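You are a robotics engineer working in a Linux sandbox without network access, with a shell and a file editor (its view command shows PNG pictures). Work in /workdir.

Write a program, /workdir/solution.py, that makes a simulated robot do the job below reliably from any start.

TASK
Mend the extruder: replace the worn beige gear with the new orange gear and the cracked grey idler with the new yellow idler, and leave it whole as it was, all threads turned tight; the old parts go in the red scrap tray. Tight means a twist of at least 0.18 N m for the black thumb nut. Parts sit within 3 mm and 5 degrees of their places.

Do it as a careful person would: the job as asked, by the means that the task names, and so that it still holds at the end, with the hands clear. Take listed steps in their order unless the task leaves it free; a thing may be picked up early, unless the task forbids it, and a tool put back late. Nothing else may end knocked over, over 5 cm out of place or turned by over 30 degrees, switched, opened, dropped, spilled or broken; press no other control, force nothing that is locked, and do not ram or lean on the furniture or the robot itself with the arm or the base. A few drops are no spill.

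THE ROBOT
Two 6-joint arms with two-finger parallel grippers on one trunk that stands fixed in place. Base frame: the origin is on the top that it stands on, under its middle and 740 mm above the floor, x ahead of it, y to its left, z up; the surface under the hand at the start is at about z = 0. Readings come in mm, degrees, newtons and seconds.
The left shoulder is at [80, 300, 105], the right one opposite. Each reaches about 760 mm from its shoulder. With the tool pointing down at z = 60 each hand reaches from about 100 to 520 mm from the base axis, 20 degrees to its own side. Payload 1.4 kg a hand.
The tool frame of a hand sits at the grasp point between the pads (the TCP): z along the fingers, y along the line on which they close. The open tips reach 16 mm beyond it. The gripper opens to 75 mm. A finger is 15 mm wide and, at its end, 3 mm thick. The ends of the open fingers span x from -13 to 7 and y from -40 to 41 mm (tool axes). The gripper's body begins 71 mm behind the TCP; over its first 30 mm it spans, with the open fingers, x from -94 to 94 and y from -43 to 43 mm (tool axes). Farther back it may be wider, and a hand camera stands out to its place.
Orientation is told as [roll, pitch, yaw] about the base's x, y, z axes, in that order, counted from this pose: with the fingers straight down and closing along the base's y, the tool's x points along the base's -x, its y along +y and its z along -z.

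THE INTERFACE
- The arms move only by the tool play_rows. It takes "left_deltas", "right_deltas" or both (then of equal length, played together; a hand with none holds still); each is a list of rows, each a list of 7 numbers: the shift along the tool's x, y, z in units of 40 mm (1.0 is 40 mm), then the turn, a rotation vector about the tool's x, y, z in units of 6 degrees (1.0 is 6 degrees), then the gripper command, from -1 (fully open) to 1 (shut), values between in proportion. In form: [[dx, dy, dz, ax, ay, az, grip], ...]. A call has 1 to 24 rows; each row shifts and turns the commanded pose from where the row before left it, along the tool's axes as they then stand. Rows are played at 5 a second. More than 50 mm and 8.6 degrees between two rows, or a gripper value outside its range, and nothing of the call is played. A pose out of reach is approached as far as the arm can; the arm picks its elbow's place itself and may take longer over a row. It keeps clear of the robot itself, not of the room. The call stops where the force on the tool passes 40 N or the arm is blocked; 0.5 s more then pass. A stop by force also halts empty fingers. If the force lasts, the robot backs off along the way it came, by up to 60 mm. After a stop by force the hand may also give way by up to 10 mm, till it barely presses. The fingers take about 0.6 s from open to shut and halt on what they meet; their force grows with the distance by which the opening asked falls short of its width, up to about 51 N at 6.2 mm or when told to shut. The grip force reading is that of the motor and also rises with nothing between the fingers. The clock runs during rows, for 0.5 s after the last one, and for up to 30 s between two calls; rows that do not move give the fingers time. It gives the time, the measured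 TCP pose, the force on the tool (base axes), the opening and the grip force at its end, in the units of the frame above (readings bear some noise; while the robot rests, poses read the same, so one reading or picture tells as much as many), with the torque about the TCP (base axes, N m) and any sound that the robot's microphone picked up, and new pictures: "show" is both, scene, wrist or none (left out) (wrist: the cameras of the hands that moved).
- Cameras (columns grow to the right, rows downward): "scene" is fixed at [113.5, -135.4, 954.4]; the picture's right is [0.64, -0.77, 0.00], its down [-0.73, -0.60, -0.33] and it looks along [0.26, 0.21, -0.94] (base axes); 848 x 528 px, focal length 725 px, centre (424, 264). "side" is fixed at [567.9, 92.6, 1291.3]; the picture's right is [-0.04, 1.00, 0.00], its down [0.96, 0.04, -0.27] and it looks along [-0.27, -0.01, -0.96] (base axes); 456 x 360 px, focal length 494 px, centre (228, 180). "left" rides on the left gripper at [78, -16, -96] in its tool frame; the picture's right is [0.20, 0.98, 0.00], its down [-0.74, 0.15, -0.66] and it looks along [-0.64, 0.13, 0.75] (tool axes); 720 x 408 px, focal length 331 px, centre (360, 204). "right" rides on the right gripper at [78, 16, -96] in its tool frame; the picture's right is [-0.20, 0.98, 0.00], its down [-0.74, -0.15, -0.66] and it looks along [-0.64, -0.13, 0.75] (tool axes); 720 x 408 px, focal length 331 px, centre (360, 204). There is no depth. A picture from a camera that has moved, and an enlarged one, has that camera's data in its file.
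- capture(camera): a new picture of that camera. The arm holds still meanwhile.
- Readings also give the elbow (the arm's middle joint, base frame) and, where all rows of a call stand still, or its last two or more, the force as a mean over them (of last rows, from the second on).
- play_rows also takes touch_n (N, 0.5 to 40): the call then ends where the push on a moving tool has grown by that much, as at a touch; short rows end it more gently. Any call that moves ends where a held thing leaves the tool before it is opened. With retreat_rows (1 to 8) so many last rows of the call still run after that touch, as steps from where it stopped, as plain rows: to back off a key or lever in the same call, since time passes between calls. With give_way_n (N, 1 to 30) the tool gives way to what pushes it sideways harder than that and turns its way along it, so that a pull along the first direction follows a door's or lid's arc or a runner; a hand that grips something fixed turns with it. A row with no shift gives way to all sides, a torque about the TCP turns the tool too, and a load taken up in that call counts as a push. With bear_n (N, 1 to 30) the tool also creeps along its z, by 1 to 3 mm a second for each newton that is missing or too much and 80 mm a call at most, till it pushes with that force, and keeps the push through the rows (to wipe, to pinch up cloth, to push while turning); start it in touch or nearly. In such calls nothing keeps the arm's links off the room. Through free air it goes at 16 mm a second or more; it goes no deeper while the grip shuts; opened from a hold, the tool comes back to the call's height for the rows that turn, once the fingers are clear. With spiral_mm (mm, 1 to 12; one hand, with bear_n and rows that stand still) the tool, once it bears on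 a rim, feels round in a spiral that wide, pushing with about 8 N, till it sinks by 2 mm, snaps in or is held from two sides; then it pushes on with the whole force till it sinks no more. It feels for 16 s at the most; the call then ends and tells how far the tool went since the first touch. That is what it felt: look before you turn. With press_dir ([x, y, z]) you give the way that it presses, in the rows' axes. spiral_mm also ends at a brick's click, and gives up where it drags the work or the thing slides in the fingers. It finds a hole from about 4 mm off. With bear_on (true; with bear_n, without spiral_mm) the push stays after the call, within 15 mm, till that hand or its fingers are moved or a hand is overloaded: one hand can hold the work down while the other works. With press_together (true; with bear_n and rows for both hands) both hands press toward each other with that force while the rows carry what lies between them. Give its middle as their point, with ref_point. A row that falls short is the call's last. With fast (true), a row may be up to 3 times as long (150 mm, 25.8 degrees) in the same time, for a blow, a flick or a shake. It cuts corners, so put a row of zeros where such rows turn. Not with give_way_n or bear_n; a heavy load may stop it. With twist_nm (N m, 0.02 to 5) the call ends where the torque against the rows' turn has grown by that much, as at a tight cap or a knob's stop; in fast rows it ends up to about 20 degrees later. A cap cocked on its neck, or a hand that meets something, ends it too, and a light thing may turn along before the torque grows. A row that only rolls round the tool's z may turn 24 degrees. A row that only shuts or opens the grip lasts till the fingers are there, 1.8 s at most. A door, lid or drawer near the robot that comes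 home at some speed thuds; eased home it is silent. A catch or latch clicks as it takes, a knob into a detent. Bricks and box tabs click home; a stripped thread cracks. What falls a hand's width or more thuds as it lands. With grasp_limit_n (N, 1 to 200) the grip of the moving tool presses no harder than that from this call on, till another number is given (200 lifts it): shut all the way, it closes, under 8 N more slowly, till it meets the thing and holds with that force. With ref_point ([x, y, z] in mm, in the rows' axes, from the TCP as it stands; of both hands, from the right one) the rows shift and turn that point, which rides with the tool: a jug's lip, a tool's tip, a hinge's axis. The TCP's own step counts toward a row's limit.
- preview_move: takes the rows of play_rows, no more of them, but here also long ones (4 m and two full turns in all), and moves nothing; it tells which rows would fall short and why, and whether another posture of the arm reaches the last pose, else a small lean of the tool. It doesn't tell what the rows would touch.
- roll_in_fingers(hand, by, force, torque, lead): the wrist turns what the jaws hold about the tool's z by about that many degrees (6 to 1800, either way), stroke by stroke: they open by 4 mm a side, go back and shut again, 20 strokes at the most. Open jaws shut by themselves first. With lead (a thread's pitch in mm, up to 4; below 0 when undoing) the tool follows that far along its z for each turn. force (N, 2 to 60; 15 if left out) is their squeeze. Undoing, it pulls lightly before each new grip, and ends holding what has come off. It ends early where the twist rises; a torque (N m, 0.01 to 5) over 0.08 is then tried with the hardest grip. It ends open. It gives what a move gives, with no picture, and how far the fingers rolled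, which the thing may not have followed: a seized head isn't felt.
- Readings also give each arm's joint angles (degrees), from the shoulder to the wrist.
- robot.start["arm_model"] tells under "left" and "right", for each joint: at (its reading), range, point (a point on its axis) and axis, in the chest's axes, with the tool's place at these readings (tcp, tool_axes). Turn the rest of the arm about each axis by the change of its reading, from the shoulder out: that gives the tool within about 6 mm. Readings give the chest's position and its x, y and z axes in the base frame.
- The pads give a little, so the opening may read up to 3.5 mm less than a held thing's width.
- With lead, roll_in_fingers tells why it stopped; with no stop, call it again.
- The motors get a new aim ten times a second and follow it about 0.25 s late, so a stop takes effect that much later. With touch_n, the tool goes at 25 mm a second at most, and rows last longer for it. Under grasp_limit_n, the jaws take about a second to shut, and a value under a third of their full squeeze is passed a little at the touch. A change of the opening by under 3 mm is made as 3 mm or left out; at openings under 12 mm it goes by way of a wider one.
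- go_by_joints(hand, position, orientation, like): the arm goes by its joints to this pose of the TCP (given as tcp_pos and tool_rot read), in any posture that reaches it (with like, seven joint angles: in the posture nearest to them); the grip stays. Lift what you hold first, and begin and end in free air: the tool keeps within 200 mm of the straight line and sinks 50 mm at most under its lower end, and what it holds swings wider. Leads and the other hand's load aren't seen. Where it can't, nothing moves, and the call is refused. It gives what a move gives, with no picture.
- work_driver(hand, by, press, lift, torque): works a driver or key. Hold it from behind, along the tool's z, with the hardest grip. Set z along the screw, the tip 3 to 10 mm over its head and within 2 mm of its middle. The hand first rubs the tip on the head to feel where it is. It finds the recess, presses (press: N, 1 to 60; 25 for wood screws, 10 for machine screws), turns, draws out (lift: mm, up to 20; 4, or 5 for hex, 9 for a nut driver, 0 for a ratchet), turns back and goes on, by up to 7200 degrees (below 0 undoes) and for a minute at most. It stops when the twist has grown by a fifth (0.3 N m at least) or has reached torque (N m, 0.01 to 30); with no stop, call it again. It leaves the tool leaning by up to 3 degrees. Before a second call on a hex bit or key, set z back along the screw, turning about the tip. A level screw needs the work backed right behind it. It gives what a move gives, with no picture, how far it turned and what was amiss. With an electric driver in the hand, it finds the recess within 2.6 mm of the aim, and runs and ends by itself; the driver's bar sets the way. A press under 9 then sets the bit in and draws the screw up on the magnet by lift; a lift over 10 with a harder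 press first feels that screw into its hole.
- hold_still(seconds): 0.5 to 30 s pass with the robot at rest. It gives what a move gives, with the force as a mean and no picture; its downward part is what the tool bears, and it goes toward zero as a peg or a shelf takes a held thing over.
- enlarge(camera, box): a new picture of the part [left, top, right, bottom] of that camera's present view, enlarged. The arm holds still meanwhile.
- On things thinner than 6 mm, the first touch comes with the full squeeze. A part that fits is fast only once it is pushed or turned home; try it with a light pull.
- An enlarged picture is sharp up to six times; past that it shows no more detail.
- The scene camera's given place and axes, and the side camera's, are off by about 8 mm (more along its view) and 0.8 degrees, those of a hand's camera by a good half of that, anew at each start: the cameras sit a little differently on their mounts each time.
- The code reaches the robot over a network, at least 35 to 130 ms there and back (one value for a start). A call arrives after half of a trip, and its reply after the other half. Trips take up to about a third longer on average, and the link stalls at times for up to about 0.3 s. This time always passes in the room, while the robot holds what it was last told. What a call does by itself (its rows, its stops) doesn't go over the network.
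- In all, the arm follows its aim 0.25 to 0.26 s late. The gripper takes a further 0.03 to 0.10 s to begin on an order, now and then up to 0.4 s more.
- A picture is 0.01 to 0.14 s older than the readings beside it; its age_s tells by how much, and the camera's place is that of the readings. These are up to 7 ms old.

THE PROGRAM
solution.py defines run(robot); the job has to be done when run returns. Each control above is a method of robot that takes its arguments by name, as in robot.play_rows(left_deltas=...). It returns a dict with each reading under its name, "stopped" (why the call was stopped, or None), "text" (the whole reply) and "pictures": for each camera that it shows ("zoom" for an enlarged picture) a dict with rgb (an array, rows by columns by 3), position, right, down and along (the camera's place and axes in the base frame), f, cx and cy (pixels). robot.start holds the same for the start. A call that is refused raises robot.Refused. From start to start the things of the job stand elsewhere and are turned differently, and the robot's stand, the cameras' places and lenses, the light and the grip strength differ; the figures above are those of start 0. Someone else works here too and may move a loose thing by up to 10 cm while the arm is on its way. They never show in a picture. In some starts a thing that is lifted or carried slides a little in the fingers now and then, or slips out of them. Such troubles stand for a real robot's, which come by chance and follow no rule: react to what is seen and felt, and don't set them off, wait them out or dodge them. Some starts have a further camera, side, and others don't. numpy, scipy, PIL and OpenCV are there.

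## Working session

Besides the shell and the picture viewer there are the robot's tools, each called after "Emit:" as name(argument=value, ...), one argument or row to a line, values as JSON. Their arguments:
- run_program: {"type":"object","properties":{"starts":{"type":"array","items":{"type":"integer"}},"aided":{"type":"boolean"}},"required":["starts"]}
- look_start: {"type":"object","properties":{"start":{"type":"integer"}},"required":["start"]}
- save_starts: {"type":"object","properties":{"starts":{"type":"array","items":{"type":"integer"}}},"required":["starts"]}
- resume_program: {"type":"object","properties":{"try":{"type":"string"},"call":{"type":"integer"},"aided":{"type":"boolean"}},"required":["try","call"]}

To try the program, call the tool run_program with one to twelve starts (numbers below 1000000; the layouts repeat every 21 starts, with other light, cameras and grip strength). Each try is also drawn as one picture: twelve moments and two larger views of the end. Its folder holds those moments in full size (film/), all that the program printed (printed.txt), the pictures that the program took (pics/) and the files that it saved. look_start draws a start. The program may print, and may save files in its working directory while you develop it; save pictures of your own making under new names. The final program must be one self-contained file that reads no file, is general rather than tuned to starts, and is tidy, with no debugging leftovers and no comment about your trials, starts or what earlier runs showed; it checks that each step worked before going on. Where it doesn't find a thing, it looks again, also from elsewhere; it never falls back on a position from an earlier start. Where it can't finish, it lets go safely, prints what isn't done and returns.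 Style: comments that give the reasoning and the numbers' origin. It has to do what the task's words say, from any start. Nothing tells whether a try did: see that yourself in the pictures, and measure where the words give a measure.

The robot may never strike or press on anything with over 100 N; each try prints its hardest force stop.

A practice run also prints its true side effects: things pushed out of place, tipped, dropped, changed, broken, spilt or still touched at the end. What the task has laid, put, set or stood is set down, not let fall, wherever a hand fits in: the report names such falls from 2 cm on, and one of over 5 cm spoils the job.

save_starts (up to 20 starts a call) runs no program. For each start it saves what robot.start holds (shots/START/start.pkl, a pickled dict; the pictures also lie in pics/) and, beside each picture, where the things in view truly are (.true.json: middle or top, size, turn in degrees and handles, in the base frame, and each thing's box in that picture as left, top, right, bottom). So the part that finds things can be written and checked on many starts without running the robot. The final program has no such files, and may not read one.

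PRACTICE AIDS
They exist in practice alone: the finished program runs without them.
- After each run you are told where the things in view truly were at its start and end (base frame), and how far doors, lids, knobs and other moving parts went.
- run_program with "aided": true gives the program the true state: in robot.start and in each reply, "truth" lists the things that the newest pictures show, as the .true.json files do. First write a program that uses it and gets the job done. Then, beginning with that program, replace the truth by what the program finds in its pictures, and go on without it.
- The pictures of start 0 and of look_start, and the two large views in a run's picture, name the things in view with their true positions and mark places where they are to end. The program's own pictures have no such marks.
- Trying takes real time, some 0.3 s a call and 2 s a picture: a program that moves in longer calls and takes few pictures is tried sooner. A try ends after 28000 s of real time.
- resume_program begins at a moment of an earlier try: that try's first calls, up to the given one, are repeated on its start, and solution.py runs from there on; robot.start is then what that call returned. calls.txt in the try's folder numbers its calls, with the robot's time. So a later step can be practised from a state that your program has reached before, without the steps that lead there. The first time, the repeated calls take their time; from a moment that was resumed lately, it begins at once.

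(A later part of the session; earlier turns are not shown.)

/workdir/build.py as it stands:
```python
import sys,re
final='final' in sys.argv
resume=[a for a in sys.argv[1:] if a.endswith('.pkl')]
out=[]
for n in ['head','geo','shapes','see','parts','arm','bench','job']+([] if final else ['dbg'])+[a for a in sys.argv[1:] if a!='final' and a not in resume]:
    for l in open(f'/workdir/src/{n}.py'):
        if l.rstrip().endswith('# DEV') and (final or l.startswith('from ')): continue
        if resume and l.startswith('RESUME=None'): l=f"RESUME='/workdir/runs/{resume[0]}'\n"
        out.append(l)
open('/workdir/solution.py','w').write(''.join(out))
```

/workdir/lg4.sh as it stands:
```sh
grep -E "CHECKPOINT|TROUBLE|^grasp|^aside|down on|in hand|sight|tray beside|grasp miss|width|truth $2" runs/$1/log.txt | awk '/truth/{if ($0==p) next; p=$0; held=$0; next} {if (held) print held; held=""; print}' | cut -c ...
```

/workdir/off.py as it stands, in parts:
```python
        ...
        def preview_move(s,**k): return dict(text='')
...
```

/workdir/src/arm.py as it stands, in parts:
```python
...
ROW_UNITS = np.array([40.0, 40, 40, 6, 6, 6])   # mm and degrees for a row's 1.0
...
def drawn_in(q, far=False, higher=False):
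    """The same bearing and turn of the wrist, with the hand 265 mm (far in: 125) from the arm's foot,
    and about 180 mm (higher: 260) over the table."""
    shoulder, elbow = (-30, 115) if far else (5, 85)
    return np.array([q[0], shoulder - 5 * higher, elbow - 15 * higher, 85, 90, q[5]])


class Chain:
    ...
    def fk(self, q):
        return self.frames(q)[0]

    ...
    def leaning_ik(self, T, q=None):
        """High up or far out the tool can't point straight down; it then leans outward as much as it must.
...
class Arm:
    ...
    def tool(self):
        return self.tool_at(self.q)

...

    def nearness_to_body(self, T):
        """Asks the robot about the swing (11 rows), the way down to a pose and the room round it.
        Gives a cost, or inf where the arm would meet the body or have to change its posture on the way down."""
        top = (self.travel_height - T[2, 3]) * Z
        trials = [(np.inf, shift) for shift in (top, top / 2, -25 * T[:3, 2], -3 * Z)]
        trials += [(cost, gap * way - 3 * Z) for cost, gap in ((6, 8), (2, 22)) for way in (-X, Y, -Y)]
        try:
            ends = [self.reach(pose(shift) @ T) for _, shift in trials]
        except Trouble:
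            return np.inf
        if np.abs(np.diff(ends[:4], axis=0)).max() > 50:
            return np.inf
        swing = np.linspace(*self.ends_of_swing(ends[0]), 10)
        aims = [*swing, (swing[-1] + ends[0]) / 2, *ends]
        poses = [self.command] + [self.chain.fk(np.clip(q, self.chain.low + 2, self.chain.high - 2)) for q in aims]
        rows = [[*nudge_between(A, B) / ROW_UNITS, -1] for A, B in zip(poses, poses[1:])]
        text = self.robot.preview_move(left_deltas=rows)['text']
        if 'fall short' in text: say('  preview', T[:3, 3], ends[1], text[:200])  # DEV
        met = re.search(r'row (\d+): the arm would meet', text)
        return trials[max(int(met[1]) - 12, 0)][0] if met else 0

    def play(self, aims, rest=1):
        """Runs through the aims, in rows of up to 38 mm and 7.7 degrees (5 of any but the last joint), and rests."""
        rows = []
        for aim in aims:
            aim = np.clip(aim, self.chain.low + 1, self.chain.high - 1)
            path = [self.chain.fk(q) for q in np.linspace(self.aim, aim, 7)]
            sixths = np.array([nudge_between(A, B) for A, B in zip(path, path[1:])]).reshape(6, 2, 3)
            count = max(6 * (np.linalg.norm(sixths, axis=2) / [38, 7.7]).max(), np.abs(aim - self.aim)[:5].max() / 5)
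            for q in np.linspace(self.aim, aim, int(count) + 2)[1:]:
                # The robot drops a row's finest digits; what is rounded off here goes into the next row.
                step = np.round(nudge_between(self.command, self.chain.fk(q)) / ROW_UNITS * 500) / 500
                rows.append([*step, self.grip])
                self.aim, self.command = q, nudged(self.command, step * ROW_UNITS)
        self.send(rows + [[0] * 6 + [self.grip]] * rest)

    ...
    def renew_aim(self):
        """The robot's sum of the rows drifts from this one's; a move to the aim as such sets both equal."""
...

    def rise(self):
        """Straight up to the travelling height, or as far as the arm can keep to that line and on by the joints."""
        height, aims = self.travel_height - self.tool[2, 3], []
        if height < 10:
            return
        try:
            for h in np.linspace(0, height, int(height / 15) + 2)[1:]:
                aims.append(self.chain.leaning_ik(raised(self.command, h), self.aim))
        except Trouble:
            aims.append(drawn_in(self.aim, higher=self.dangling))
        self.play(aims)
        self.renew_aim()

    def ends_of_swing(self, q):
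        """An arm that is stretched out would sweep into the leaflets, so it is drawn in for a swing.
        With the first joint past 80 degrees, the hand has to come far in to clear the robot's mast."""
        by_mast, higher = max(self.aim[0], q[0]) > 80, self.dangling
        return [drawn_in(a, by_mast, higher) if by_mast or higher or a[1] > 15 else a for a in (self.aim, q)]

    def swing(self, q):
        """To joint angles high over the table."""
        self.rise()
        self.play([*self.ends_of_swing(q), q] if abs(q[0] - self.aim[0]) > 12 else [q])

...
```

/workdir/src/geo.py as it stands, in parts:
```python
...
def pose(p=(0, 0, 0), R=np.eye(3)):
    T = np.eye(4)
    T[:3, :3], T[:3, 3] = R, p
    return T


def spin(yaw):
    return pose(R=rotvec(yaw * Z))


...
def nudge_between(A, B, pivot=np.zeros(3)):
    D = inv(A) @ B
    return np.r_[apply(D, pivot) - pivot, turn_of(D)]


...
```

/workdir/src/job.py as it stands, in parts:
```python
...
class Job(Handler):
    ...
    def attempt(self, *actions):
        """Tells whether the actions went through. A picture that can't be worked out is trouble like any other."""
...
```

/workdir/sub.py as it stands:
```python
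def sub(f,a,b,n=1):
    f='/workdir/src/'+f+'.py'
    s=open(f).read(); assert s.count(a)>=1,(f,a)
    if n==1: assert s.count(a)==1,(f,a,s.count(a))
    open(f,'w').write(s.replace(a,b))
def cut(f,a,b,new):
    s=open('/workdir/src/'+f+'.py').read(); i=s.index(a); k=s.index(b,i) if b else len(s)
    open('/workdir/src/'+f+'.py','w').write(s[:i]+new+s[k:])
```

View /workdir/runs/073_start116/film.png

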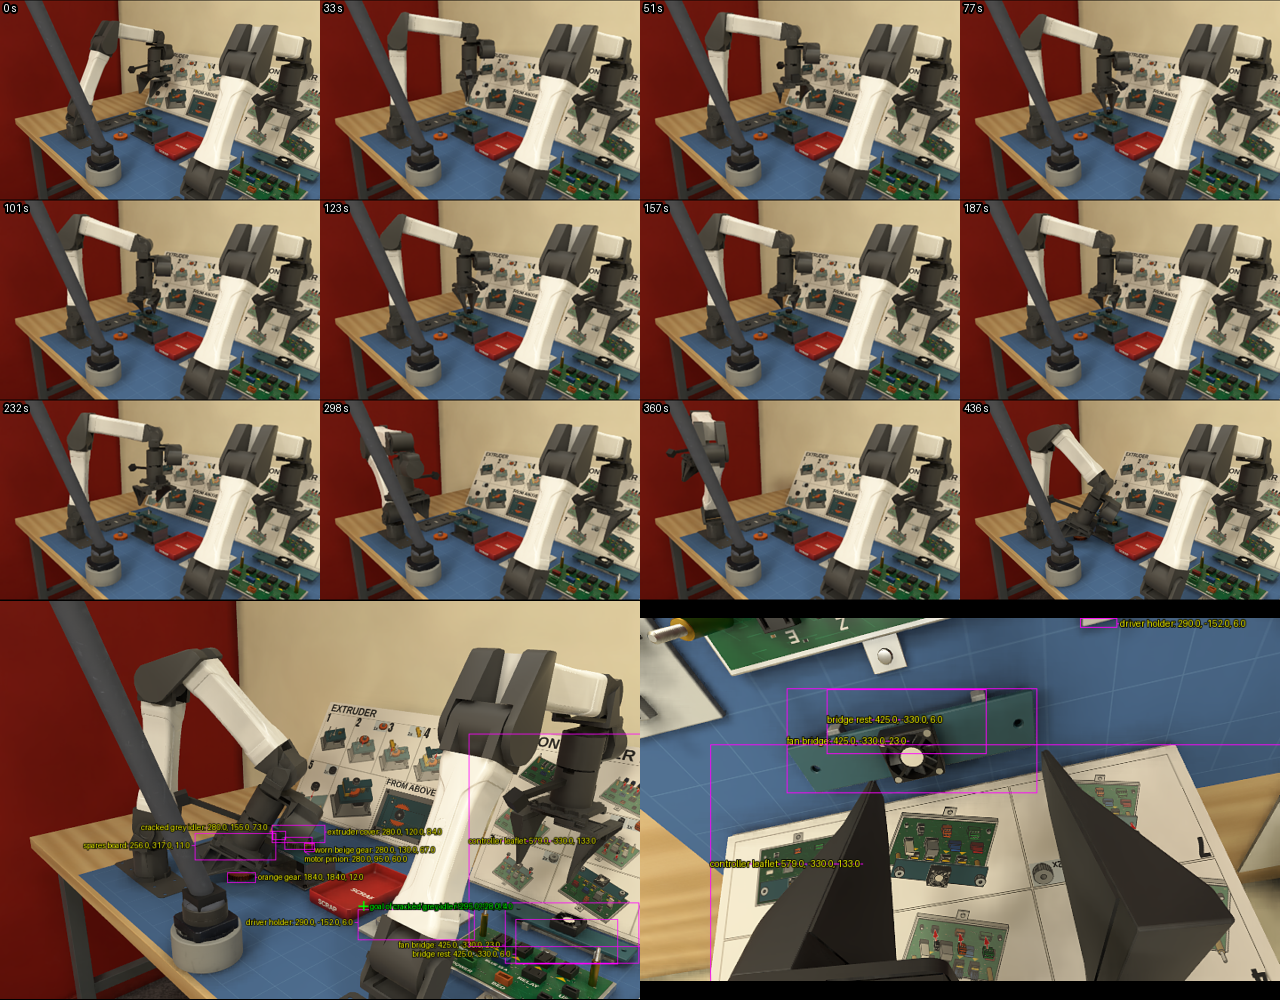

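```bash
cd /workdir && python3 - <<'EOF'
import sys; sys.path.insert(0,'/workdir')
from sub import sub,cut
s=open('src/arm.py').read()
i=s.index("        aims = [*swing, (swing[-1]"); k=s.index("    def play(self")
print(s[i:k])
cut('arm',"        aims = [*swing, (swing[-1]","    def play(self",'''        met = self.meets_body([*swing, (swing[-1] + ends[0]) / 2, *ends])
        return trials[max(met - 12, 0)][0] if met else 0

''')
sub('arm',"""    def nearness_to_body(self, T):
""",'''    def meets_body(self, aims):
        """Asks the robot at which of these aims (counted from 1) its own body would stop the arm; 0 for none."""
        poses = [self.command] + [self.chain.fk(np.clip(q, self.chain.low + 2, self.chain.high - 2)) for q in aims]
        rows = [[*nudge_between(A, B) / ROW_UNITS, self.grip] for A, B in zip(poses, poses[1:])]
        met = re.search(r'row (\\d+): the arm would meet', self.robot.preview_move(left_deltas=rows)['text'])
        if met: say('  preview', poses[int(met[1])][:3, 3], met[0], 'of', len(aims))  # DEV
        return int(met[1]) if met else 0

    def nearness_to_body(self, T):
''')
sub('arm','"""Asks the robot about the swing (11 rows), the way down','"""Checks the swing (11 aims), the way down')
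s=open('src/arm.py').read()
print(s[s.index("    def rise(self"):s.index("    def ends_of_swing")])
cut('arm',"    def rise(self","    def ends_of_swing",'''    def way_up(self, height, aside):
        """That step aside and straight up, or as far as the arm can keep to that line and on by the joints."""
        aims = []
        try:
            for h in np.linspace(0, height, int(height / 15) + 2)[0 if aside.any() else 1:]:
                aims.append(self.chain.leaning_ik(pose(aside + h * Z) @ self.command, self.aim))
        except Trouble:
            aims.append(drawn_in(self.aim, higher=self.dangling))
        return aims

    def rise(self):
        """Up to the travelling height. Where the robot's body is in the way, the hand steps aside first."""
        height = self.travel_height - self.tool[2, 3]
        if height < 10:
            return
        straight = self.way_up(height, 0 * X)
        detours = (self.way_up(height, gap * spin(angle)[:3, 0])
                   for gap, angle in product((15, 30, 50), (0, 45, -45, 90, -90)))
        free = (aims for aims in detours if not self.meets_body(aims))
        self.play(next(free, straight) if self.meets_body(straight) else straight)
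        self.renew_aim()

''')
EOF
tail -22 runs/073_start116/calls.txt | head -10; cat > src/exp.py <<'EOF'
_restore=restore
def restore(job):
    job=_restore(job); count=[0]; b=job.bench
    job.attempt(job.recover)
    _step=job.step
    def step():
        count[0]+=1
        if count[0]>1: raise SystemExit
        _step()
    job.step=step
    return job
EOF
python3 build.py 073_start116/ck138.pkl exp
```

```text
        aims = [*swing, (swing[-1] + ends[0]) / 2, *ends]
        poses = [self.command] + [self.chain.fk(np.clip(q, self.chain.low + 2, self.chain.high - 2)) for q in aims]
        rows = [[*nudge_between(A, B) / ROW_UNITS, -1] for A, B in zip(poses, poses[1:])]
        text = self.robot.preview_move(left_deltas=rows)['text']
        if 'fall short' in text: say('  preview', T[:3, 3], ends[1], text[:200])  # DEV
        met = re.search(r'row (\d+): the arm would meet', text)
        return trials[max(int(met[1]) - 12, 0)][0] if met else 0


    def rise(self):
        """Straight up to the travelling height, or as far as the arm can keep to that line and on by the joints."""
        height, aims = self.travel_height - self.tool[2, 3], []
        if height < 10:
            return
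        try:
            for h in np.linspace(0, height, int(height / 15) + 2)[1:]:
                aims.append(self.chain.leaning_ik(raised(self.command, h), self.aim))
        except Trouble:
            aims.append(drawn_in(self.aim, higher=self.dangling))
        self.play(aims)
        self.renew_aim()


265 415.5 s play_rows
266 415.5 s capture
267 415.6 s enlarge
268 420.3 s play_rows
269 421.3 s play_rows
270 422.4 s play_rows
271 424.6 s play_rows
272 425.4 s play_rows
273 426.2 s play_rows
274 426.9 s play_rows
```

Emit:
resume_program(
  try="073_start116",
  call=272,
  aided=true,
)

```text
start 116: the program ran to its end; ended at 453 s after 19 calls; force stops 0; side effects: none; picture: runs/075_start116/film.png
truly, at the start (base frame, mm): orange gear middle [184.0, 184.0, 12.0], turned 14.0 degrees; yellow idler middle [365.0, 323.0, 11.0], turned 44.0 degrees; extruder cover middle [280.0, 120.0, 84.0], turned -90.0 degrees; black thumb nut middle [280.0, 130.0, 94.0], turned -90.0 degrees; worn beige gear middle [280.0, 130.0, 67.0], turned -90.0 degrees; cracked grey idler middle [280.0, 155.0, 73.0], turned -90.0 degrees; red scrap tray top [295.0, -28.0, 4.0], turned -90.0 degrees; fan bridge middle [425.0, -330.0, 23.0], turned -90.0 degrees; bridge rest middle [425.0, -330.0, 6.0], turned -90.0 degrees; stepper driver middle [340.0, -178.0, 18.0], turned -90.0 degrees; controller leaflet middle [579.0, -330.0, 133.0], turned -90.0 degrees; spares board middle [256.0, 317.0, 11.0], turned -87.0 degrees; stepper driver middle [290.0, -178.0, 18.0], turned -90.0 degrees; stepper driver middle [340.0, -126.0, 18.0], turned -90.0 degrees; driver holder middle [290.0, -152.0, 6.0], turned -90.0 degrees; extruder leaflet middle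 [603.0, 218.0, 133.0], turned -87.0 degrees
truly, at the end (base frame, mm): orange gear middle [184.0, 184.0, 12.0], turned 14.0 degrees; yellow idler middle [365.0, 323.0, 11.0], turned 44.0 degrees; extruder cover middle [280.0, 120.0, 84.0], turned -90.0 degrees; black thumb nut middle [182.0, 88.0, 12.0], turned 80.0 degrees; worn beige gear middle [280.0, 130.0, 67.0], turned -89.0 degrees; red scrap tray top [295.0, -28.0, 4.0], turned -90.0 degrees; motor pinion middle [280.0, 95.0, 60.0], turned to -0.0 degrees (shut 0.0, open 360.0); fan bridge middle [425.0, -330.0, 23.0], turned -90.0 degrees; bridge rest middle [425.0, -330.0, 6.0], turned -90.0 degrees; stepper driver middle [340.0, -178.0, 18.0], turned -90.0 degrees; red scrap tray middle [295.0, -28.0, 12.0], turned -90.0 degrees; controller leaflet middle [579.0, -330.0, 133.0], turned -90.0 degrees; stepper driver middle [290.0, -178.0, 18.0], turned -90.0 degrees; stepper driver middle [340.0, -126.0, 18.0], turned -90.0 degrees; driver holder middle [290.0, -152.0, 6.0], turned -90.0 degrees; stepper driver middle [290.0, -126.0, 18.0], turned -90.0 degrees
truly, parts that move: motor pinion turns from 0 (shut) to 360 (open) degrees: -0 at the start, -0 to -0 on the way, -0 at the end
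```

```bash
cd /workdir && cp old/v11/solution_final.py solution.py; grep -v -E "truth|fit " runs/075_start116/log.txt | head -24 | cut -c1-200
```

```text
  preview [ 92.9  180.1   51.24] row 1: the arm would meet of 8
  play 10 [ 0.35  0.6  -0.21 -0.06  0.96  1.1 ] [1.0, -0.8, -2.6] 0.05 12.60 None 
  resync [ 0.09  0.65 -0.17  0.54  0.66  0.76] None 
aside thumb nut 46.94 [163.6   86.13  12.7 ] 79.98 tilt 90.00 tool 0.00 16785
  play 11 [-0.44 -0.59  0.95  0.36 -0.73  0.76] [-0.2, 4.0, -3.0] 0.08 12.60 None 
  play 1 [-0.36 -0.6   0.96  0.31 -0.64  0.74] [-1.6, 4.8, -2.5] 0.09 12.60 None 
LOOK 29 t 440.00 tcp [167.03  90.1  153.72]
  play 2 [-0.36 -0.6   0.96  0.31 -0.64  0.74] [-0.3, 3.2, -3.4] 0.06 12.60 None 
  play 8 [ 0.14 -0.8  -0.39  0.56 -0.35  0.53] [-0.1, 1.4, 2.0] 0.07 12.60 None 
  play 15 [-0.39 -1.36 -0.86  1.34 -0.56 -0.59] [0.5, 0.7, 6.2] -0.08 12.60 None 
  set down 5.05 3.05
  play 4 [-0.35 -1.81 -1.34  2.23 -0.46 -0.45] [0.7, -1.1, 9.9] -0.04 12.60 None 
  set down 9.01 2.95
  play 3 [-0.38 -1.13 -0.42  0.62 -0.46 -0.48] [0.7, -0.3, 5.4] -0.02 12.60 None 
  play 2 [-0.31 -0.84 -0.49  0.53 -0.28 -0.51] [0.4, 1.6, 3.1] -0.08 28.60 None 
  play 8 [-0.15  0.97  0.94 -0.66 -0.28 -0.49] [1.0, 0.9, -3.5] -0.06 28.60 None 
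CHECKPOINT call 157 t 452.70 stack ['old gear', 'old idler', 'cover'] held None real 102.69
```

```bash
cd /workdir && python3 build.py final && wc -l solution.py && awk 'length>120 {print FILENAME": "FNR": "length}' solution.py; grep -nE 'say\(|QUIET|DEV|pickle|open\(|truth' solution.py; python3 -c "import solution; print('ok')"; mkdir -p old/v12 && cp -r src old/v12/ && cp solution.py old/v12/solution_final.py; diff old/v11/solution_final.py solution.py | grep -c '^>'
```

```text
1949 solution.py
ok
76
```

Emit:
run_program(
  starts=[128,129,130,131,132,133,134,135,136,137,138,139],
)

```text
start 128: the program ran to its end; ended at 817 s after 527 calls; force stops 0; side effects: none; picture: runs/076_start128/film.png
truly, at the start (base frame, mm): orange gear middle [385.0, 367.0, 12.0], turned 142.0 degrees; yellow idler middle [167.0, 200.0, 6.0], turned 19.0 degrees; extruder cover middle [280.0, 120.0, 84.0], turned -90.0 degrees; black thumb nut middle [280.0, 130.0, 94.0], turned -90.0 degrees; worn beige gear middle [280.0, 130.0, 67.0], turned -90.0 degrees; cracked grey idler middle [280.0, 155.0, 73.0], turned -90.0 degrees; red scrap tray top [295.0, -28.0, 4.0], turned -90.0 degrees; fan bridge middle [425.0, -330.0, 23.0], turned -90.0 degrees; bridge rest middle [425.0, -330.0, 6.0], turned -90.0 degrees; spares board middle [295.0, 280.0, 11.0], turned -90.0 degrees; stepper driver middle [340.0, -178.0, 18.0], turned -90.0 degrees; controller leaflet middle [579.0, -330.0, 133.0], turned -90.0 degrees; stepper driver middle [290.0, -178.0, 18.0], turned -90.0 degrees; stepper driver middle [340.0, -126.0, 18.0], turned -90.0 degrees; driver holder middle [290.0, -152.0, 6.0], turned -90.0 degrees; stepper driver middle [290.0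, -126.0, 18.0], turned -90.0 degrees
truly, at the end (base frame, mm): orange gear middle [280.0, 130.0, 67.0], turned 132.0 degrees; yellow idler middle [280.0, 155.0, 73.0], turned -90.0 degrees; extruder cover middle [281.0, 120.0, 84.0], turned -89.0 degrees; black thumb nut middle [280.0, 130.0, 95.0], turned -168.0 degrees; worn beige gear middle [256.0, -27.0, 16.0], turned -96.0 degrees; cracked grey idler middle [321.0, -29.0, 10.0], turned -90.0 degrees; red scrap tray top [295.0, -28.0, 4.0], turned -90.0 degrees; fan bridge middle [425.0, -330.0, 23.0], turned -90.0 degrees; bridge rest middle [425.0, -330.0, 6.0], turned -90.0 degrees; stepper driver middle [340.0, -178.0, 18.0], turned -90.0 degrees; controller leaflet middle [579.0, -330.0, 133.0], turned -90.0 degrees; stepper driver middle [290.0, -178.0, 18.0], turned -90.0 degrees; stepper driver middle [340.0, -126.0, 18.0], turned -90.0 degrees; driver holder middle [290.0, -152.0, 6.0], turned -90.0 degrees; motor pinion middle [280.0, 95.0, 60.0], turned to 0.0 degrees (shut 0.0, open 360.0); stepper driver middle [290.0, -126.0, 18.0], turned -90.0 degrees
truly, parts that move: motor pinion turns from 0 (shut) to 360 (open) degrees: 0 at the start, 0 to 0 on the way, 0 at the end
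Done.

start 129: the program ran to its end; ended at 1654 s after 1148 calls; force stops 0; side effects: ext scrap was pushed out of place; picture: runs/076_start129/film.png
truly, at the start (base frame, mm): orange gear middle [164.0, 465.0, 12.0], turned 23.0 degrees; yellow idler middle [370.0, 591.0, 6.0], turned 160.0 degrees; extruder cover middle [280.0, 320.0, 84.0], turned -90.0 degrees; black thumb nut middle [280.0, 330.0, 94.0], turned -90.0 degrees; worn beige gear middle [280.0, 330.0, 67.0], turned -90.0 degrees; cracked grey idler middle [280.0, 355.0, 73.0], turned -90.0 degrees; red scrap tray top [295.0, 172.0, 4.0], turned -90.0 degrees; black terminal plug middle [354.0, -308.0, 18.0], turned -90.0 degrees; motor pinion middle [280.0, 295.0, 60.0], turned to 0.0 degrees (shut 0.0, open 360.0); green terminal plug middle [312.0, -282.0, 18.0], turned -90.0 degrees; orange terminal plug middle [312.0, -334.0, 18.0], turned -90.0 degrees; plug holder middle [290.0, -308.0, 8.0], turned -90.0 degrees; grey relay middle [268.0, -282.0, 23.0], turned -90.0 degrees; memory stick middle [268.0, -334.0, 28.0], turned -90.0 degrees; extruder leaflet middle [574.0, 381.0, 133.0], turned -76.0 degrees; red scrap tray middle [295.0, 172.0, 12.0], turned -90.0 degrees
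truly, at the end (base frame, mm): orange gear middle [280.0, 330.0, 67.0], turned -60.0 degrees; yellow idler middle [280.0, 355.0, 73.0], turned -90.0 degrees; extruder cover middle [281.0, 320.0, 84.0], turned -90.0 degrees; black thumb nut middle [31.0, 592.0, 11.0], turned 29.0 degrees; worn beige gear middle [69.0, 615.0, 16.0], turned 172.0 degrees; cracked grey idler middle [15.0, 648.0, 10.0], turned 57.0 degrees; red scrap tray top [32.0, 632.0, 4.0], turned -123.0 degrees; black terminal plug middle [354.0, -308.0, 18.0], turned -90.0 degrees; green terminal plug middle [312.0, -282.0, 18.0], turned -90.0 degrees; orange terminal plug middle [312.0, -334.0, 18.0], turned -90.0 degrees; plug holder middle [290.0, -308.0, 8.0], turned -90.0 degrees; grey relay middle [268.0, -282.0, 23.0], turned -90.0 degrees; memory stick middle [268.0, -334.0, 28.0], turned -90.0 degrees; motor pinion middle [280.0, 295.0, 60.0], turned to 0.2 degrees (shut 0.0, open 360.0); fan bridge middle [425.0, -130.0, 23.0], turned -90.0 degrees; red fuse middle [228.0, -282.0, 16.0], turned -90.0 degrees
truly, parts that move: motor pinion turns from 0 (shut) to 360 (open) degrees: 0 at the start, 0 to 0.2 on the way, 0.2 at the end
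Trouble: it slipped out of the fingers
Trouble: the hand is held up by something
Trouble: the hand is held up by something
Trouble: it slipped out of the fingers
Trouble: the thumb nut is not where it was
Trouble: the thumb nut is not where it was
Trouble: the thumb nut is not where it was
Trouble: the thumb nut is not where it was
Trouble: the hand is held up by something
Trouble: the thumb nut is not where it was
Trouble: the thumb nut was not found
Trouble: the thumb nut is not where it was
Trouble: the thumb nut is not where it was
Trouble: the thumb nut is not where it was
Trouble: the thumb nut is not where it was
Trouble: the thumb nut was not found
Not done: the thumb nut is not fitted; the thumb nut is not tight

start 130: the program ran to its end; ended at 858 s after 539 calls; force stops 0; side effects: none; picture: runs/076_start130/film.png
truly, at the start (base frame, mm): orange gear middle [363.0, 561.0, 16.0], turned 147.0 degrees; yellow idler middle [182.0, 473.0, 6.0], turned 32.0 degrees; extruder cover middle [280.0, 320.0, 84.0], turned -90.0 degrees; black thumb nut middle [280.0, 330.0, 94.0], turned -90.0 degrees; worn beige gear middle [280.0, 330.0, 67.0], turned -90.0 degrees; cracked grey idler middle [280.0, 355.0, 73.0], turned -90.0 degrees; red scrap tray top [295.0, 172.0, 4.0], turned -90.0 degrees; black terminal plug middle [354.0, -308.0, 18.0], turned -90.0 degrees; motor pinion middle [280.0, 295.0, 60.0], turned to 0.0 degrees (shut 0.0, open 360.0); green terminal plug middle [312.0, -282.0, 18.0], turned -90.0 degrees; plug holder middle [290.0, -308.0, 8.0], turned -90.0 degrees; grey relay middle [268.0, -282.0, 23.0], turned -90.0 degrees; memory stick middle [268.0, -334.0, 28.0], turned -90.0 degrees; red scrap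 tray middle [295.0, 172.0, 12.0], turned -90.0 degrees; fan bridge middle [425.0, -130.0, 23.0], turned -90.0 degrees; bridge rest middle [425.0, -130.0, 6.0], turned -90.0 degrees
truly, at the end (base frame, mm): orange gear middle [280.0, 330.0, 67.0], turned -60.0 degrees; yellow idler middle [280.0, 355.0, 73.0], turned -90.0 degrees; extruder cover middle [280.0, 320.0, 84.0], turned -90.0 degrees; black thumb nut middle [280.0, 330.0, 95.0], turned -169.0 degrees; worn beige gear middle [246.0, 172.0, 16.0], turned -5.0 degrees; cracked grey idler middle [316.0, 172.0, 10.0], turned -90.0 degrees; red scrap tray top [295.0, 172.0, 4.0], turned -90.0 degrees; black terminal plug middle [354.0, -308.0, 18.0], turned -90.0 degrees; green terminal plug middle [312.0, -282.0, 18.0], turned -90.0 degrees; plug holder middle [290.0, -308.0, 8.0], turned -90.0 degrees; grey relay middle [268.0, -282.0, 23.0], turned -90.0 degrees; memory stick middle [268.0, -334.0, 28.0], turned -90.0 degrees; motor pinion middle [280.0, 295.0, 60.0], turned to 1.6 degrees (shut 0.0, open 360.0); fan bridge middle [425.0, -130.0, 23.0], turned -90.0 degrees; bridge rest middle [425.0, -130.0, 6.0], turned -90.0 degrees; controller leaflet middle [579.0, -130.0, 133.0], turned -90.0 degrees
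truly, parts that move: motor pinion turns from 0 (shut) to 360 (open) degrees: 0 at the start, 0 to 1.6 on the way, 1.6 at the end
Done.

start 131: the program ran to its end; ended at 831 s after 530 calls; force stops 0; side effects: none; picture: runs/076_start131/film.png
truly, at the start (base frame, mm): orange gear middle [237.0, 359.0, 21.0], turned 38.0 degrees; yellow idler middle [199.0, 130.0, 6.0], turned 175.0 degrees; extruder cover middle [280.0, 120.0, 84.0], turned -90.0 degrees; black thumb nut middle [280.0, 130.0, 94.0], turned -90.0 degrees; worn beige gear middle [280.0, 130.0, 67.0], turned -90.0 degrees; cracked grey idler middle [280.0, 155.0, 73.0], turned -90.0 degrees; red scrap tray top [295.0, -28.0, 4.0], turned -90.0 degrees; fan bridge middle [425.0, -330.0, 23.0], turned -90.0 degrees; bridge rest middle [425.0, -330.0, 6.0], turned -90.0 degrees; spares board middle [304.0, 317.0, 11.0], turned -102.0 degrees; stepper driver middle [340.0, -178.0, 18.0], turned -90.0 degrees; controller leaflet middle [579.0, -330.0, 133.0], turned -90.0 degrees; stepper driver middle [290.0, -178.0, 18.0], turned -90.0 degrees; stepper driver middle [340.0, -126.0, 18.0], turned -90.0 degrees; driver holder middle [290.0, -152.0, 6.0], turned -90.0 degrees; stepper driver middle [290.0, -126.0, 18.0], turned -90.0 degrees
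truly, at the end (base frame, mm): orange gear middle [280.0, 130.0, 67.0], turned -37.0 degrees; yellow idler middle [280.0, 155.0, 73.0], turned -90.0 degrees; extruder cover middle [280.0, 120.0, 84.0], turned -90.0 degrees; black thumb nut middle [280.0, 130.0, 95.0], turned -116.0 degrees; worn beige gear middle [255.0, -28.0, 16.0], turned -85.0 degrees; cracked grey idler middle [320.0, -20.0, 10.0], turned -91.0 degrees; red scrap tray top [295.0, -28.0, 4.0], turned -90.0 degrees; fan bridge middle [425.0, -330.0, 23.0], turned -90.0 degrees; bridge rest middle [425.0, -330.0, 6.0], turned -90.0 degrees; stepper driver middle [340.0, -178.0, 18.0], turned -90.0 degrees; controller leaflet middle [579.0, -330.0, 133.0], turned -90.0 degrees; stepper driver middle [290.0, -178.0, 18.0], turned -90.0 degrees; stepper driver middle [340.0, -126.0, 18.0], turned -90.0 degrees; driver holder middle [290.0, -152.0, 6.0], turned -90.0 degrees; motor pinion middle [280.0, 95.0, 60.0], turned to 0.0 degrees (shut 0.0, open 360.0); stepper driver middle [290.0, -126.0, 18.0], turned -90.0 degrees
truly, parts that move: motor pinion turns from 0 (shut) to 360 (open) degrees: 0 at the start, 0 to 0 on the way, 0 at the end
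Done.

start 132: the program ran to its end; ended at 875 s after 536 calls; force stops 0; side effects: none; picture: runs/076_start132/film.png
truly, at the start (base frame, mm): orange gear middle [181.0, 498.0, 19.0], turned -18.0 degrees; yellow idler middle [419.0, 384.0, 6.0], turned 80.0 degrees; extruder cover middle [280.0, 320.0, 84.0], turned -90.0 degrees; black thumb nut middle [280.0, 330.0, 94.0], turned -90.0 degrees; worn beige gear middle [280.0, 330.0, 67.0], turned -90.0 degrees; cracked grey idler middle [280.0, 355.0, 73.0], turned -90.0 degrees; red scrap tray top [295.0, 172.0, 4.0], turned -90.0 degrees; black terminal plug middle [354.0, -308.0, 18.0], turned -90.0 degrees; motor pinion middle [280.0, 295.0, 60.0], turned to 0.0 degrees (shut 0.0, open 360.0); green terminal plug middle [312.0, -282.0, 18.0], turned -90.0 degrees; orange terminal plug middle [312.0, -334.0, 18.0], turned -90.0 degrees; plug holder middle [290.0, -308.0, 8.0], turned -90.0 degrees; grey relay middle [268.0, -282.0, 23.0], turned -90.0 degrees; memory stick middle [268.0, -334.0, 28.0], turned -90.0 degrees; red scrap tray middle [295.0, 172.0, 12.0], turned -90.0 degrees; fan bridge middle [425.0, -130.0, 23.0], turned -90.0 degrees
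truly, at the end (base frame, mm): orange gear middle [280.0, 330.0, 67.0], turned 164.0 degrees; yellow idler middle [280.0, 355.0, 73.0], turned -90.0 degrees; extruder cover middle [280.0, 320.0, 84.0], turned -90.0 degrees; black thumb nut middle [280.0, 330.0, 95.0], turned -168.0 degrees; worn beige gear middle [254.0, 172.0, 16.0], turned -5.0 degrees; cracked grey idler middle [317.0, 165.0, 10.0], turned -91.0 degrees; red scrap tray top [295.0, 172.0, 4.0], turned -90.0 degrees; black terminal plug middle [354.0, -308.0, 18.0], turned -90.0 degrees; green terminal plug middle [312.0, -282.0, 18.0], turned -90.0 degrees; orange terminal plug middle [312.0, -334.0, 18.0], turned -90.0 degrees; plug holder middle [290.0, -308.0, 8.0], turned -90.0 degrees; grey relay middle [268.0, -282.0, 23.0], turned -90.0 degrees; memory stick middle [268.0, -334.0, 28.0], turned -90.0 degrees; motor pinion middle [280.0, 295.0, 60.0], turned to 0.0 degrees (shut 0.0, open 360.0); fan bridge middle [425.0, -130.0, 23.0], turned -90.0 degrees; red fuse middle [228.0, -282.0, 16.0], turned -90.0 degrees
truly, parts that move: motor pinion turns from 0 (shut) to 360 (open) degrees: 0 at the start, 0 to 0 on the way, 0 at the end
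Done.

start 133: the program ran to its end; ended at 833 s after 536 calls; force stops 0; side effects: none; picture: runs/076_start133/film.png
truly, at the start (base frame, mm): orange gear middle [280.0, 347.0, 18.0], turned 144.0 degrees; yellow idler middle [430.0, 313.0, 6.0], turned -9.0 degrees; extruder cover middle [280.0, 120.0, 84.0], turned -90.0 degrees; black thumb nut middle [280.0, 130.0, 94.0], turned -90.0 degrees; worn beige gear middle [280.0, 130.0, 67.0], turned -90.0 degrees; cracked grey idler middle [280.0, 155.0, 73.0], turned -90.0 degrees; red scrap tray top [295.0, -28.0, 4.0], turned -90.0 degrees; fan bridge middle [425.0, -330.0, 23.0], turned -90.0 degrees; bridge rest middle [425.0, -330.0, 6.0], turned -90.0 degrees; stepper driver middle [340.0, -178.0, 18.0], turned -90.0 degrees; spares board middle [263.0, 291.0, 11.0], turned -121.0 degrees; controller leaflet middle [579.0, -330.0, 133.0], turned -90.0 degrees; stepper driver middle [290.0, -178.0, 18.0], turned -90.0 degrees; stepper driver middle [340.0, -126.0, 18.0], turned -90.0 degrees; driver holder middle [290.0, -152.0, 6.0], turned -90.0 degrees; stepper driver middle [290.0, -126.0, 18.0], turned -90.0 degrees
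truly, at the end (base frame, mm): orange gear middle [280.0, 130.0, 67.0], turned -80.0 degrees; yellow idler middle [280.0, 155.0, 73.0], turned -90.0 degrees; extruder cover middle [280.0, 120.0, 84.0], turned -90.0 degrees; black thumb nut middle [280.0, 130.0, 95.0], turned -80.0 degrees; worn beige gear middle [252.0, -31.0, 16.0], turned -5.0 degrees; cracked grey idler middle [319.0, -30.0, 10.0], turned -88.0 degrees; red scrap tray top [295.0, -28.0, 4.0], turned -90.0 degrees; fan bridge middle [425.0, -330.0, 23.0], turned -90.0 degrees; bridge rest middle [425.0, -330.0, 6.0], turned -90.0 degrees; stepper driver middle [340.0, -178.0, 18.0], turned -90.0 degrees; controller leaflet middle [579.0, -330.0, 133.0], turned -90.0 degrees; stepper driver middle [290.0, -178.0, 18.0], turned -90.0 degrees; stepper driver middle [340.0, -126.0, 18.0], turned -90.0 degrees; driver holder middle [290.0, -152.0, 6.0], turned -90.0 degrees; motor pinion middle [280.0, 95.0, 60.0], turned to 0.0 degrees (shut 0.0, open 360.0); stepper driver middle [290.0, -126.0, 18.0], turned -90.0 degrees
truly, parts that move: motor pinion turns from 0 (shut) to 360 (open) degrees: 0 at the start, 0 to 0 on the way, 0 at the end
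Done.

start 134: the program ran to its end; ended at 926 s after 593 calls; force stops 0; side effects: none; picture: runs/076_start134/film.png
truly, at the start (base frame, mm): orange gear middle [252.0, 313.0, 17.0], turned 34.0 degrees; yellow idler middle [177.0, 200.0, 16.0], turned -65.0 degrees; extruder cover middle [230.0, 70.0, 84.0], turned -90.0 degrees; black thumb nut middle [230.0, 80.0, 94.0], turned -90.0 degrees; worn beige gear middle [230.0, 80.0, 67.0], turned -90.0 degrees; cracked grey idler middle [230.0, 105.0, 73.0], turned -90.0 degrees; red scrap tray top [245.0, -78.0, 4.0], turned -90.0 degrees; fan bridge middle [375.0, -380.0, 23.0], turned -90.0 degrees; bridge rest middle [375.0, -380.0, 6.0], turned -90.0 degrees; controller leaflet middle [529.0, -380.0, 133.0], turned -90.0 degrees; stepper driver middle [290.0, -228.0, 18.0], turned -90.0 degrees; stepper driver middle [290.0, -176.0, 18.0], turned -90.0 degrees; extruder leaflet middle [529.0, 145.0, 133.0], turned -86.0 degrees; stepper driver middle [240.0, -228.0, 18.0], turned -90.0 degrees; spares board middle [225.0, 236.0, 11.0], turned -78.0 degrees; driver holder middle [240.0, -202.0, 6.0], turned -90.0 degrees
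truly, at the end (base frame, mm): orange gear middle [230.0, 80.0, 67.0], turned -5.0 degrees; yellow idler middle [230.0, 105.0, 73.0], turned -90.0 degrees; extruder cover middle [230.0, 70.0, 84.0], turned -90.0 degrees; black thumb nut middle [230.0, 80.0, 95.0], turned -143.0 degrees; worn beige gear middle [204.0, -83.0, 16.0], turned -95.0 degrees; cracked grey idler middle [276.0, -71.0, 10.0], turned -90.0 degrees; red scrap tray top [245.0, -78.0, 4.0], turned -90.0 degrees; fan bridge middle [375.0, -380.0, 23.0], turned -90.0 degrees; bridge rest middle [375.0, -380.0, 6.0], turned -90.0 degrees; controller leaflet middle [529.0, -380.0, 133.0], turned -90.0 degrees; stepper driver middle [290.0, -228.0, 18.0], turned -90.0 degrees; stepper driver middle [290.0, -176.0, 18.0], turned -90.0 degrees; stepper driver middle [240.0, -228.0, 18.0], turned -90.0 degrees; driver holder middle [240.0, -202.0, 6.0], turned -90.0 degrees; stepper driver middle [240.0, -176.0, 18.0], turned -90.0 degrees; spares board middle [225.0, 236.0, 11.0], turned -78.0 degrees
truly, parts that move: motor pinion turns from 0 (shut) to 360 (open) degrees: 0 at the start, 0 to 0 on the way, 0 at the end
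Done.

start 135: the program ran to its end; ended at 877 s after 560 calls; force stops 0; side effects: none; picture: runs/076_start135/film.png
truly, at the start (base frame, mm): orange gear middle [323.0, 378.0, 12.0], turned 75.0 degrees; yellow idler middle [128.0, 164.0, 6.0], turned -61.0 degrees; extruder cover middle [280.0, 120.0, 84.0], turned -90.0 degrees; black thumb nut middle [280.0, 130.0, 94.0], turned -90.0 degrees; worn beige gear middle [280.0, 130.0, 67.0], turned -90.0 degrees; cracked grey idler middle [280.0, 155.0, 73.0], turned -90.0 degrees; red scrap tray top [295.0, -28.0, 4.0], turned -90.0 degrees; fan bridge middle [425.0, -330.0, 23.0], turned -90.0 degrees; bridge rest middle [425.0, -330.0, 6.0], turned -90.0 degrees; spares board middle [295.0, 280.0, 11.0], turned -90.0 degrees; stepper driver middle [340.0, -178.0, 18.0], turned -90.0 degrees; controller leaflet middle [579.0, -330.0, 133.0], turned -90.0 degrees; stepper driver middle [290.0, -178.0, 18.0], turned -90.0 degrees; extruder leaflet middle [592.0, 246.0, 133.0], turned -97.0 degrees; stepper driver middle [340.0, -126.0, 18.0], turned -90.0 degrees; driver holder middle [290.0, -152.0, 6.0], turned -90.0 degrees
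truly, at the end (base frame, mm): orange gear middle [280.0, 130.0, 67.0], turned 68.0 degrees; yellow idler middle [280.0, 155.0, 73.0], turned -90.0 degrees; extruder cover middle [280.0, 120.0, 84.0], turned -90.0 degrees; black thumb nut middle [280.0, 130.0, 94.0], turned -105.0 degrees; worn beige gear middle [255.0, -36.0, 16.0], turned -95.0 degrees; cracked grey idler middle [318.0, -20.0, 10.0], turned -90.0 degrees; red scrap tray top [295.0, -28.0, 4.0], turned -90.0 degrees; fan bridge middle [425.0, -330.0, 23.0], turned -90.0 degrees; bridge rest middle [425.0, -330.0, 6.0], turned -90.0 degrees; stepper driver middle [340.0, -178.0, 18.0], turned -90.0 degrees; controller leaflet middle [579.0, -330.0, 133.0], turned -90.0 degrees; stepper driver middle [290.0, -178.0, 18.0], turned -90.0 degrees; stepper driver middle [340.0, -126.0, 18.0], turned -90.0 degrees; driver holder middle [290.0, -152.0, 6.0], turned -90.0 degrees; stepper driver middle [290.0, -126.0, 18.0], turned -90.0 degrees; steel thumb nut middle [235.0, -178.0, 13.0], turned -90.0 degrees
truly, parts that move: motor pinion turns from 0 (shut) to 360 (open) degrees: 0 at the start, -0.4 to 0 on the way, -0.3 at the end
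Done.

start 136: the program ran to its end; ended at 857 s after 544 calls; force stops 0; side effects: none; picture: runs/076_start136/film.png
truly, at the start (base frame, mm): orange gear middle [148.0, 130.0, 12.0], turned -5.0 degrees; yellow idler middle [420.0, 172.0, 6.0], turned 68.0 degrees; extruder cover middle [280.0, 120.0, 84.0], turned -90.0 degrees; black thumb nut middle [280.0, 130.0, 94.0], turned -90.0 degrees; worn beige gear middle [280.0, 130.0, 67.0], turned -90.0 degrees; cracked grey idler middle [280.0, 155.0, 73.0], turned -90.0 degrees; red scrap tray top [295.0, -28.0, 4.0], turned -90.0 degrees; fan bridge middle [425.0, -330.0, 23.0], turned -90.0 degrees; bridge rest middle [425.0, -330.0, 6.0], turned -90.0 degrees; stepper driver middle [340.0, -178.0, 18.0], turned -90.0 degrees; controller leaflet middle [579.0, -330.0, 133.0], turned -90.0 degrees; stepper driver middle [290.0, -178.0, 18.0], turned -90.0 degrees; stepper driver middle [340.0, -126.0, 18.0], turned -90.0 degrees; extruder leaflet middle [596.0, 214.0, 133.0], turned -85.0 degrees; spares board middle [226.0, 247.0, 11.0], turned -63.0 degrees; driver holder middle [290.0, -152.0, 6.0], turned -90.0 degrees
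truly, at the end (base frame, mm): orange gear middle [280.0, 130.0, 67.0], turned -38.0 degrees; yellow idler middle [280.0, 155.0, 73.0], turned -90.0 degrees; extruder cover middle [280.0, 120.0, 84.0], turned -90.0 degrees; black thumb nut middle [280.0, 130.0, 95.0], turned -111.0 degrees; worn beige gear middle [254.0, -32.0, 16.0], turned -4.0 degrees; cracked grey idler middle [319.0, -22.0, 10.0], turned -91.0 degrees; red scrap tray top [295.0, -28.0, 4.0], turned -90.0 degrees; fan bridge middle [425.0, -330.0, 23.0], turned -90.0 degrees; bridge rest middle [425.0, -330.0, 6.0], turned -90.0 degrees; stepper driver middle [340.0, -178.0, 18.0], turned -90.0 degrees; controller leaflet middle [579.0, -330.0, 133.0], turned -90.0 degrees; stepper driver middle [290.0, -178.0, 18.0], turned -90.0 degrees; stepper driver middle [340.0, -126.0, 18.0], turned -90.0 degrees; driver holder middle [290.0, -152.0, 6.0], turned -90.0 degrees; motor pinion middle [280.0, 95.0, 60.0], turned to 0.0 degrees (shut 0.0, open 360.0); stepper driver middle [290.0, -126.0, 18.0], turned -90.0 degrees
truly, parts that move: motor pinion turns from 0 (shut) to 360 (open) degrees: 0 at the start, 0 to 0 on the way, 0 at the end
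Done.

start 137: the program ran to its end; ended at 847 s after 532 calls; force stops 0; side effects: none; picture: runs/076_start137/film.png
truly, at the start (base frame, mm): orange gear middle [184.0, 184.0, 12.0], turned 14.0 degrees; yellow idler middle [365.0, 323.0, 11.0], turned 44.0 degrees; extruder cover middle [280.0, 120.0, 84.0], turned -90.0 degrees; black thumb nut middle [280.0, 130.0, 94.0], turned -90.0 degrees; worn beige gear middle [280.0, 130.0, 67.0], turned -90.0 degrees; cracked grey idler middle [280.0, 155.0, 73.0], turned -90.0 degrees; red scrap tray top [295.0, -28.0, 4.0], turned -90.0 degrees; fan bridge middle [425.0, -330.0, 23.0], turned -90.0 degrees; bridge rest middle [425.0, -330.0, 6.0], turned -90.0 degrees; stepper driver middle [340.0, -178.0, 18.0], turned -90.0 degrees; controller leaflet middle [579.0, -330.0, 133.0], turned -90.0 degrees; spares board middle [256.0, 317.0, 11.0], turned -87.0 degrees; stepper driver middle [290.0, -178.0, 18.0], turned -90.0 degrees; stepper driver middle [340.0, -126.0, 18.0], turned -90.0 degrees; driver holder middle [290.0, -152.0, 6.0], turned -90.0 degrees; extruder leaflet middle [603.0, 218.0, 133.0], turned -87.0 degrees
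truly, at the end (base frame, mm): orange gear middle [280.0, 130.0, 67.0], turned -132.0 degrees; yellow idler middle [280.0, 155.0, 73.0], turned -90.0 degrees; extruder cover middle [280.0, 120.0, 84.0], turned -90.0 degrees; black thumb nut middle [280.0, 130.0, 95.0], turned -120.0 degrees; worn beige gear middle [247.0, -30.0, 16.0], turned -5.0 degrees; cracked grey idler middle [317.0, -25.0, 10.0], turned -89.0 degrees; red scrap tray top [295.0, -27.0, 4.0], turned -90.0 degrees; fan bridge middle [425.0, -330.0, 23.0], turned -90.0 degrees; bridge rest middle [425.0, -330.0, 6.0], turned -90.0 degrees; stepper driver middle [340.0, -178.0, 18.0], turned -90.0 degrees; controller leaflet middle [579.0, -330.0, 133.0], turned -90.0 degrees; stepper driver middle [290.0, -178.0, 18.0], turned -90.0 degrees; stepper driver middle [340.0, -126.0, 18.0], turned -90.0 degrees; motor pinion middle [280.0, 95.0, 60.0], turned to 0.0 degrees (shut 0.0, open 360.0); driver holder middle [290.0, -152.0, 6.0], turned -90.0 degrees; stepper driver middle [290.0, -126.0, 18.0], turned -90.0 degrees
truly, parts that move: motor pinion turns from 0 (shut) to 360 (open) degrees: 0 at the start, 0 to 0 on the way, 0 at the end
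Done.

start 138: the program ran to its end; ended at 877 s after 574 calls; force stops 0; side effects: none; picture: runs/076_start138/film.png
truly, at the start (base frame, mm): orange gear middle [311.0, 130.0, 12.0], turned 160.0 degrees; yellow idler middle [259.0, 324.0, 10.0], turned 63.0 degrees; extruder cover middle [230.0, 70.0, 84.0], turned -90.0 degrees; black thumb nut middle [230.0, 80.0, 94.0], turned -90.0 degrees; worn beige gear middle [230.0, 80.0, 67.0], turned -90.0 degrees; cracked grey idler middle [230.0, 105.0, 73.0], turned -90.0 degrees; red scrap tray top [245.0, -78.0, 4.0], turned -90.0 degrees; fan bridge middle [375.0, -380.0, 23.0], turned -90.0 degrees; bridge rest middle [375.0, -380.0, 6.0], turned -90.0 degrees; controller leaflet middle [529.0, -380.0, 133.0], turned -90.0 degrees; stepper driver middle [290.0, -228.0, 18.0], turned -90.0 degrees; stepper driver middle [290.0, -176.0, 18.0], turned -90.0 degrees; stepper driver middle [240.0, -228.0, 18.0], turned -90.0 degrees; spares board middle [230.0, 275.0, 11.0], turned -117.0 degrees; driver holder middle [240.0, -202.0, 6.0], turned -90.0 degrees; stepper driver middle [240.0, -176.0, 18.0], turned -90.0 degrees
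truly, at the end (base frame, mm): orange gear middle [230.0, 80.0, 67.0], turned 100.0 degrees; yellow idler middle [230.0, 105.0, 73.0], turned -90.0 degrees; extruder cover middle [229.0, 70.0, 84.0], turned -91.0 degrees; black thumb nut middle [230.0, 80.0, 95.0], turned -94.0 degrees; worn beige gear middle [204.0, -79.0, 16.0], turned -95.0 degrees; cracked grey idler middle [278.0, -71.0, 10.0], turned -90.0 degrees; red scrap tray top [245.0, -78.0, 4.0], turned -90.0 degrees; fan bridge middle [375.0, -380.0, 23.0], turned -90.0 degrees; bridge rest middle [375.0, -380.0, 6.0], turned -90.0 degrees; controller leaflet middle [529.0, -380.0, 133.0], turned -90.0 degrees; stepper driver middle [290.0, -228.0, 18.0], turned -90.0 degrees; stepper driver middle [290.0, -176.0, 18.0], turned -90.0 degrees; stepper driver middle [240.0, -228.0, 18.0], turned -90.0 degrees; motor pinion middle [230.0, 45.0, 60.0], turned to 0.0 degrees (shut 0.0, open 360.0); driver holder middle [240.0, -202.0, 6.0], turned -90.0 degrees; stepper driver middle [240.0, -176.0, 18.0], turned -90.0 degrees
truly, parts that move: motor pinion turns from 0 (shut) to 360 (open) degrees: 0 at the start, 0 to 0 on the way, 0 at the end
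Trouble: the thumb nut is not where it was
Done.

start 139: the program ran to its end; ended at 949 s after 607 calls; force stops 0; side effects: none; picture: runs/076_start139/film.png
truly, at the start (base frame, mm): orange gear middle [349.0, 72.0, 16.0], turned 167.0 degrees; yellow idler middle [229.0, 372.0, 6.0], turned 73.0 degrees; extruder cover middle [280.0, 120.0, 84.0], turned -90.0 degrees; black thumb nut middle [280.0, 130.0, 94.0], turned -90.0 degrees; worn beige gear middle [280.0, 130.0, 67.0], turned -90.0 degrees; cracked grey idler middle [280.0, 155.0, 73.0], turned -90.0 degrees; red scrap tray top [295.0, -28.0, 4.0], turned -90.0 degrees; fan bridge middle [425.0, -330.0, 23.0], turned -90.0 degrees; bridge rest middle [425.0, -330.0, 6.0], turned -90.0 degrees; spares board middle [295.0, 280.0, 11.0], turned -90.0 degrees; stepper driver middle [340.0, -178.0, 18.0], turned -90.0 degrees; controller leaflet middle [579.0, -330.0, 133.0], turned -90.0 degrees; stepper driver middle [290.0, -178.0, 18.0], turned -90.0 degrees; stepper driver middle [340.0, -126.0, 18.0], turned -90.0 degrees; driver holder middle [290.0, -152.0, 6.0], turned -90.0 degrees; stepper driver middle [290.0, -126.0, 18.0], turned -90.0 degrees
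truly, at the end (base frame, mm): orange gear middle [280.0, 130.0, 67.0], turned 57.0 degrees; yellow idler middle [280.0, 155.0, 73.0], turned -90.0 degrees; extruder cover middle [280.0, 120.0, 84.0], turned -89.0 degrees; black thumb nut middle [280.0, 130.0, 94.0], turned -155.0 degrees; worn beige gear middle [254.0, -37.0, 16.0], turned -85.0 degrees; cracked grey idler middle [319.0, -22.0, 10.0], turned -91.0 degrees; red scrap tray top [295.0, -28.0, 4.0], turned -90.0 degrees; fan bridge middle [425.0, -330.0, 23.0], turned -90.0 degrees; bridge rest middle [425.0, -330.0, 6.0], turned -90.0 degrees; stepper driver middle [340.0, -178.0, 18.0], turned -90.0 degrees; controller leaflet middle [579.0, -330.0, 133.0], turned -90.0 degrees; stepper driver middle [290.0, -178.0, 18.0], turned -90.0 degrees; stepper driver middle [340.0, -126.0, 18.0], turned -90.0 degrees; motor pinion middle [280.0, 95.0, 60.0], turned to 0.0 degrees (shut 0.0, open 360.0); driver holder middle [290.0, -152.0, 6.0], turned -90.0 degrees; stepper driver middle [290.0, -126.0, 18.0], turned -90.0 degrees
truly, parts that move: motor pinion turns from 0 (shut) to 360 (open) degrees: 0 at the start, 0 to 0 on the way, 0 at the end
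Trouble: the new idler is not where it was
Done.
```

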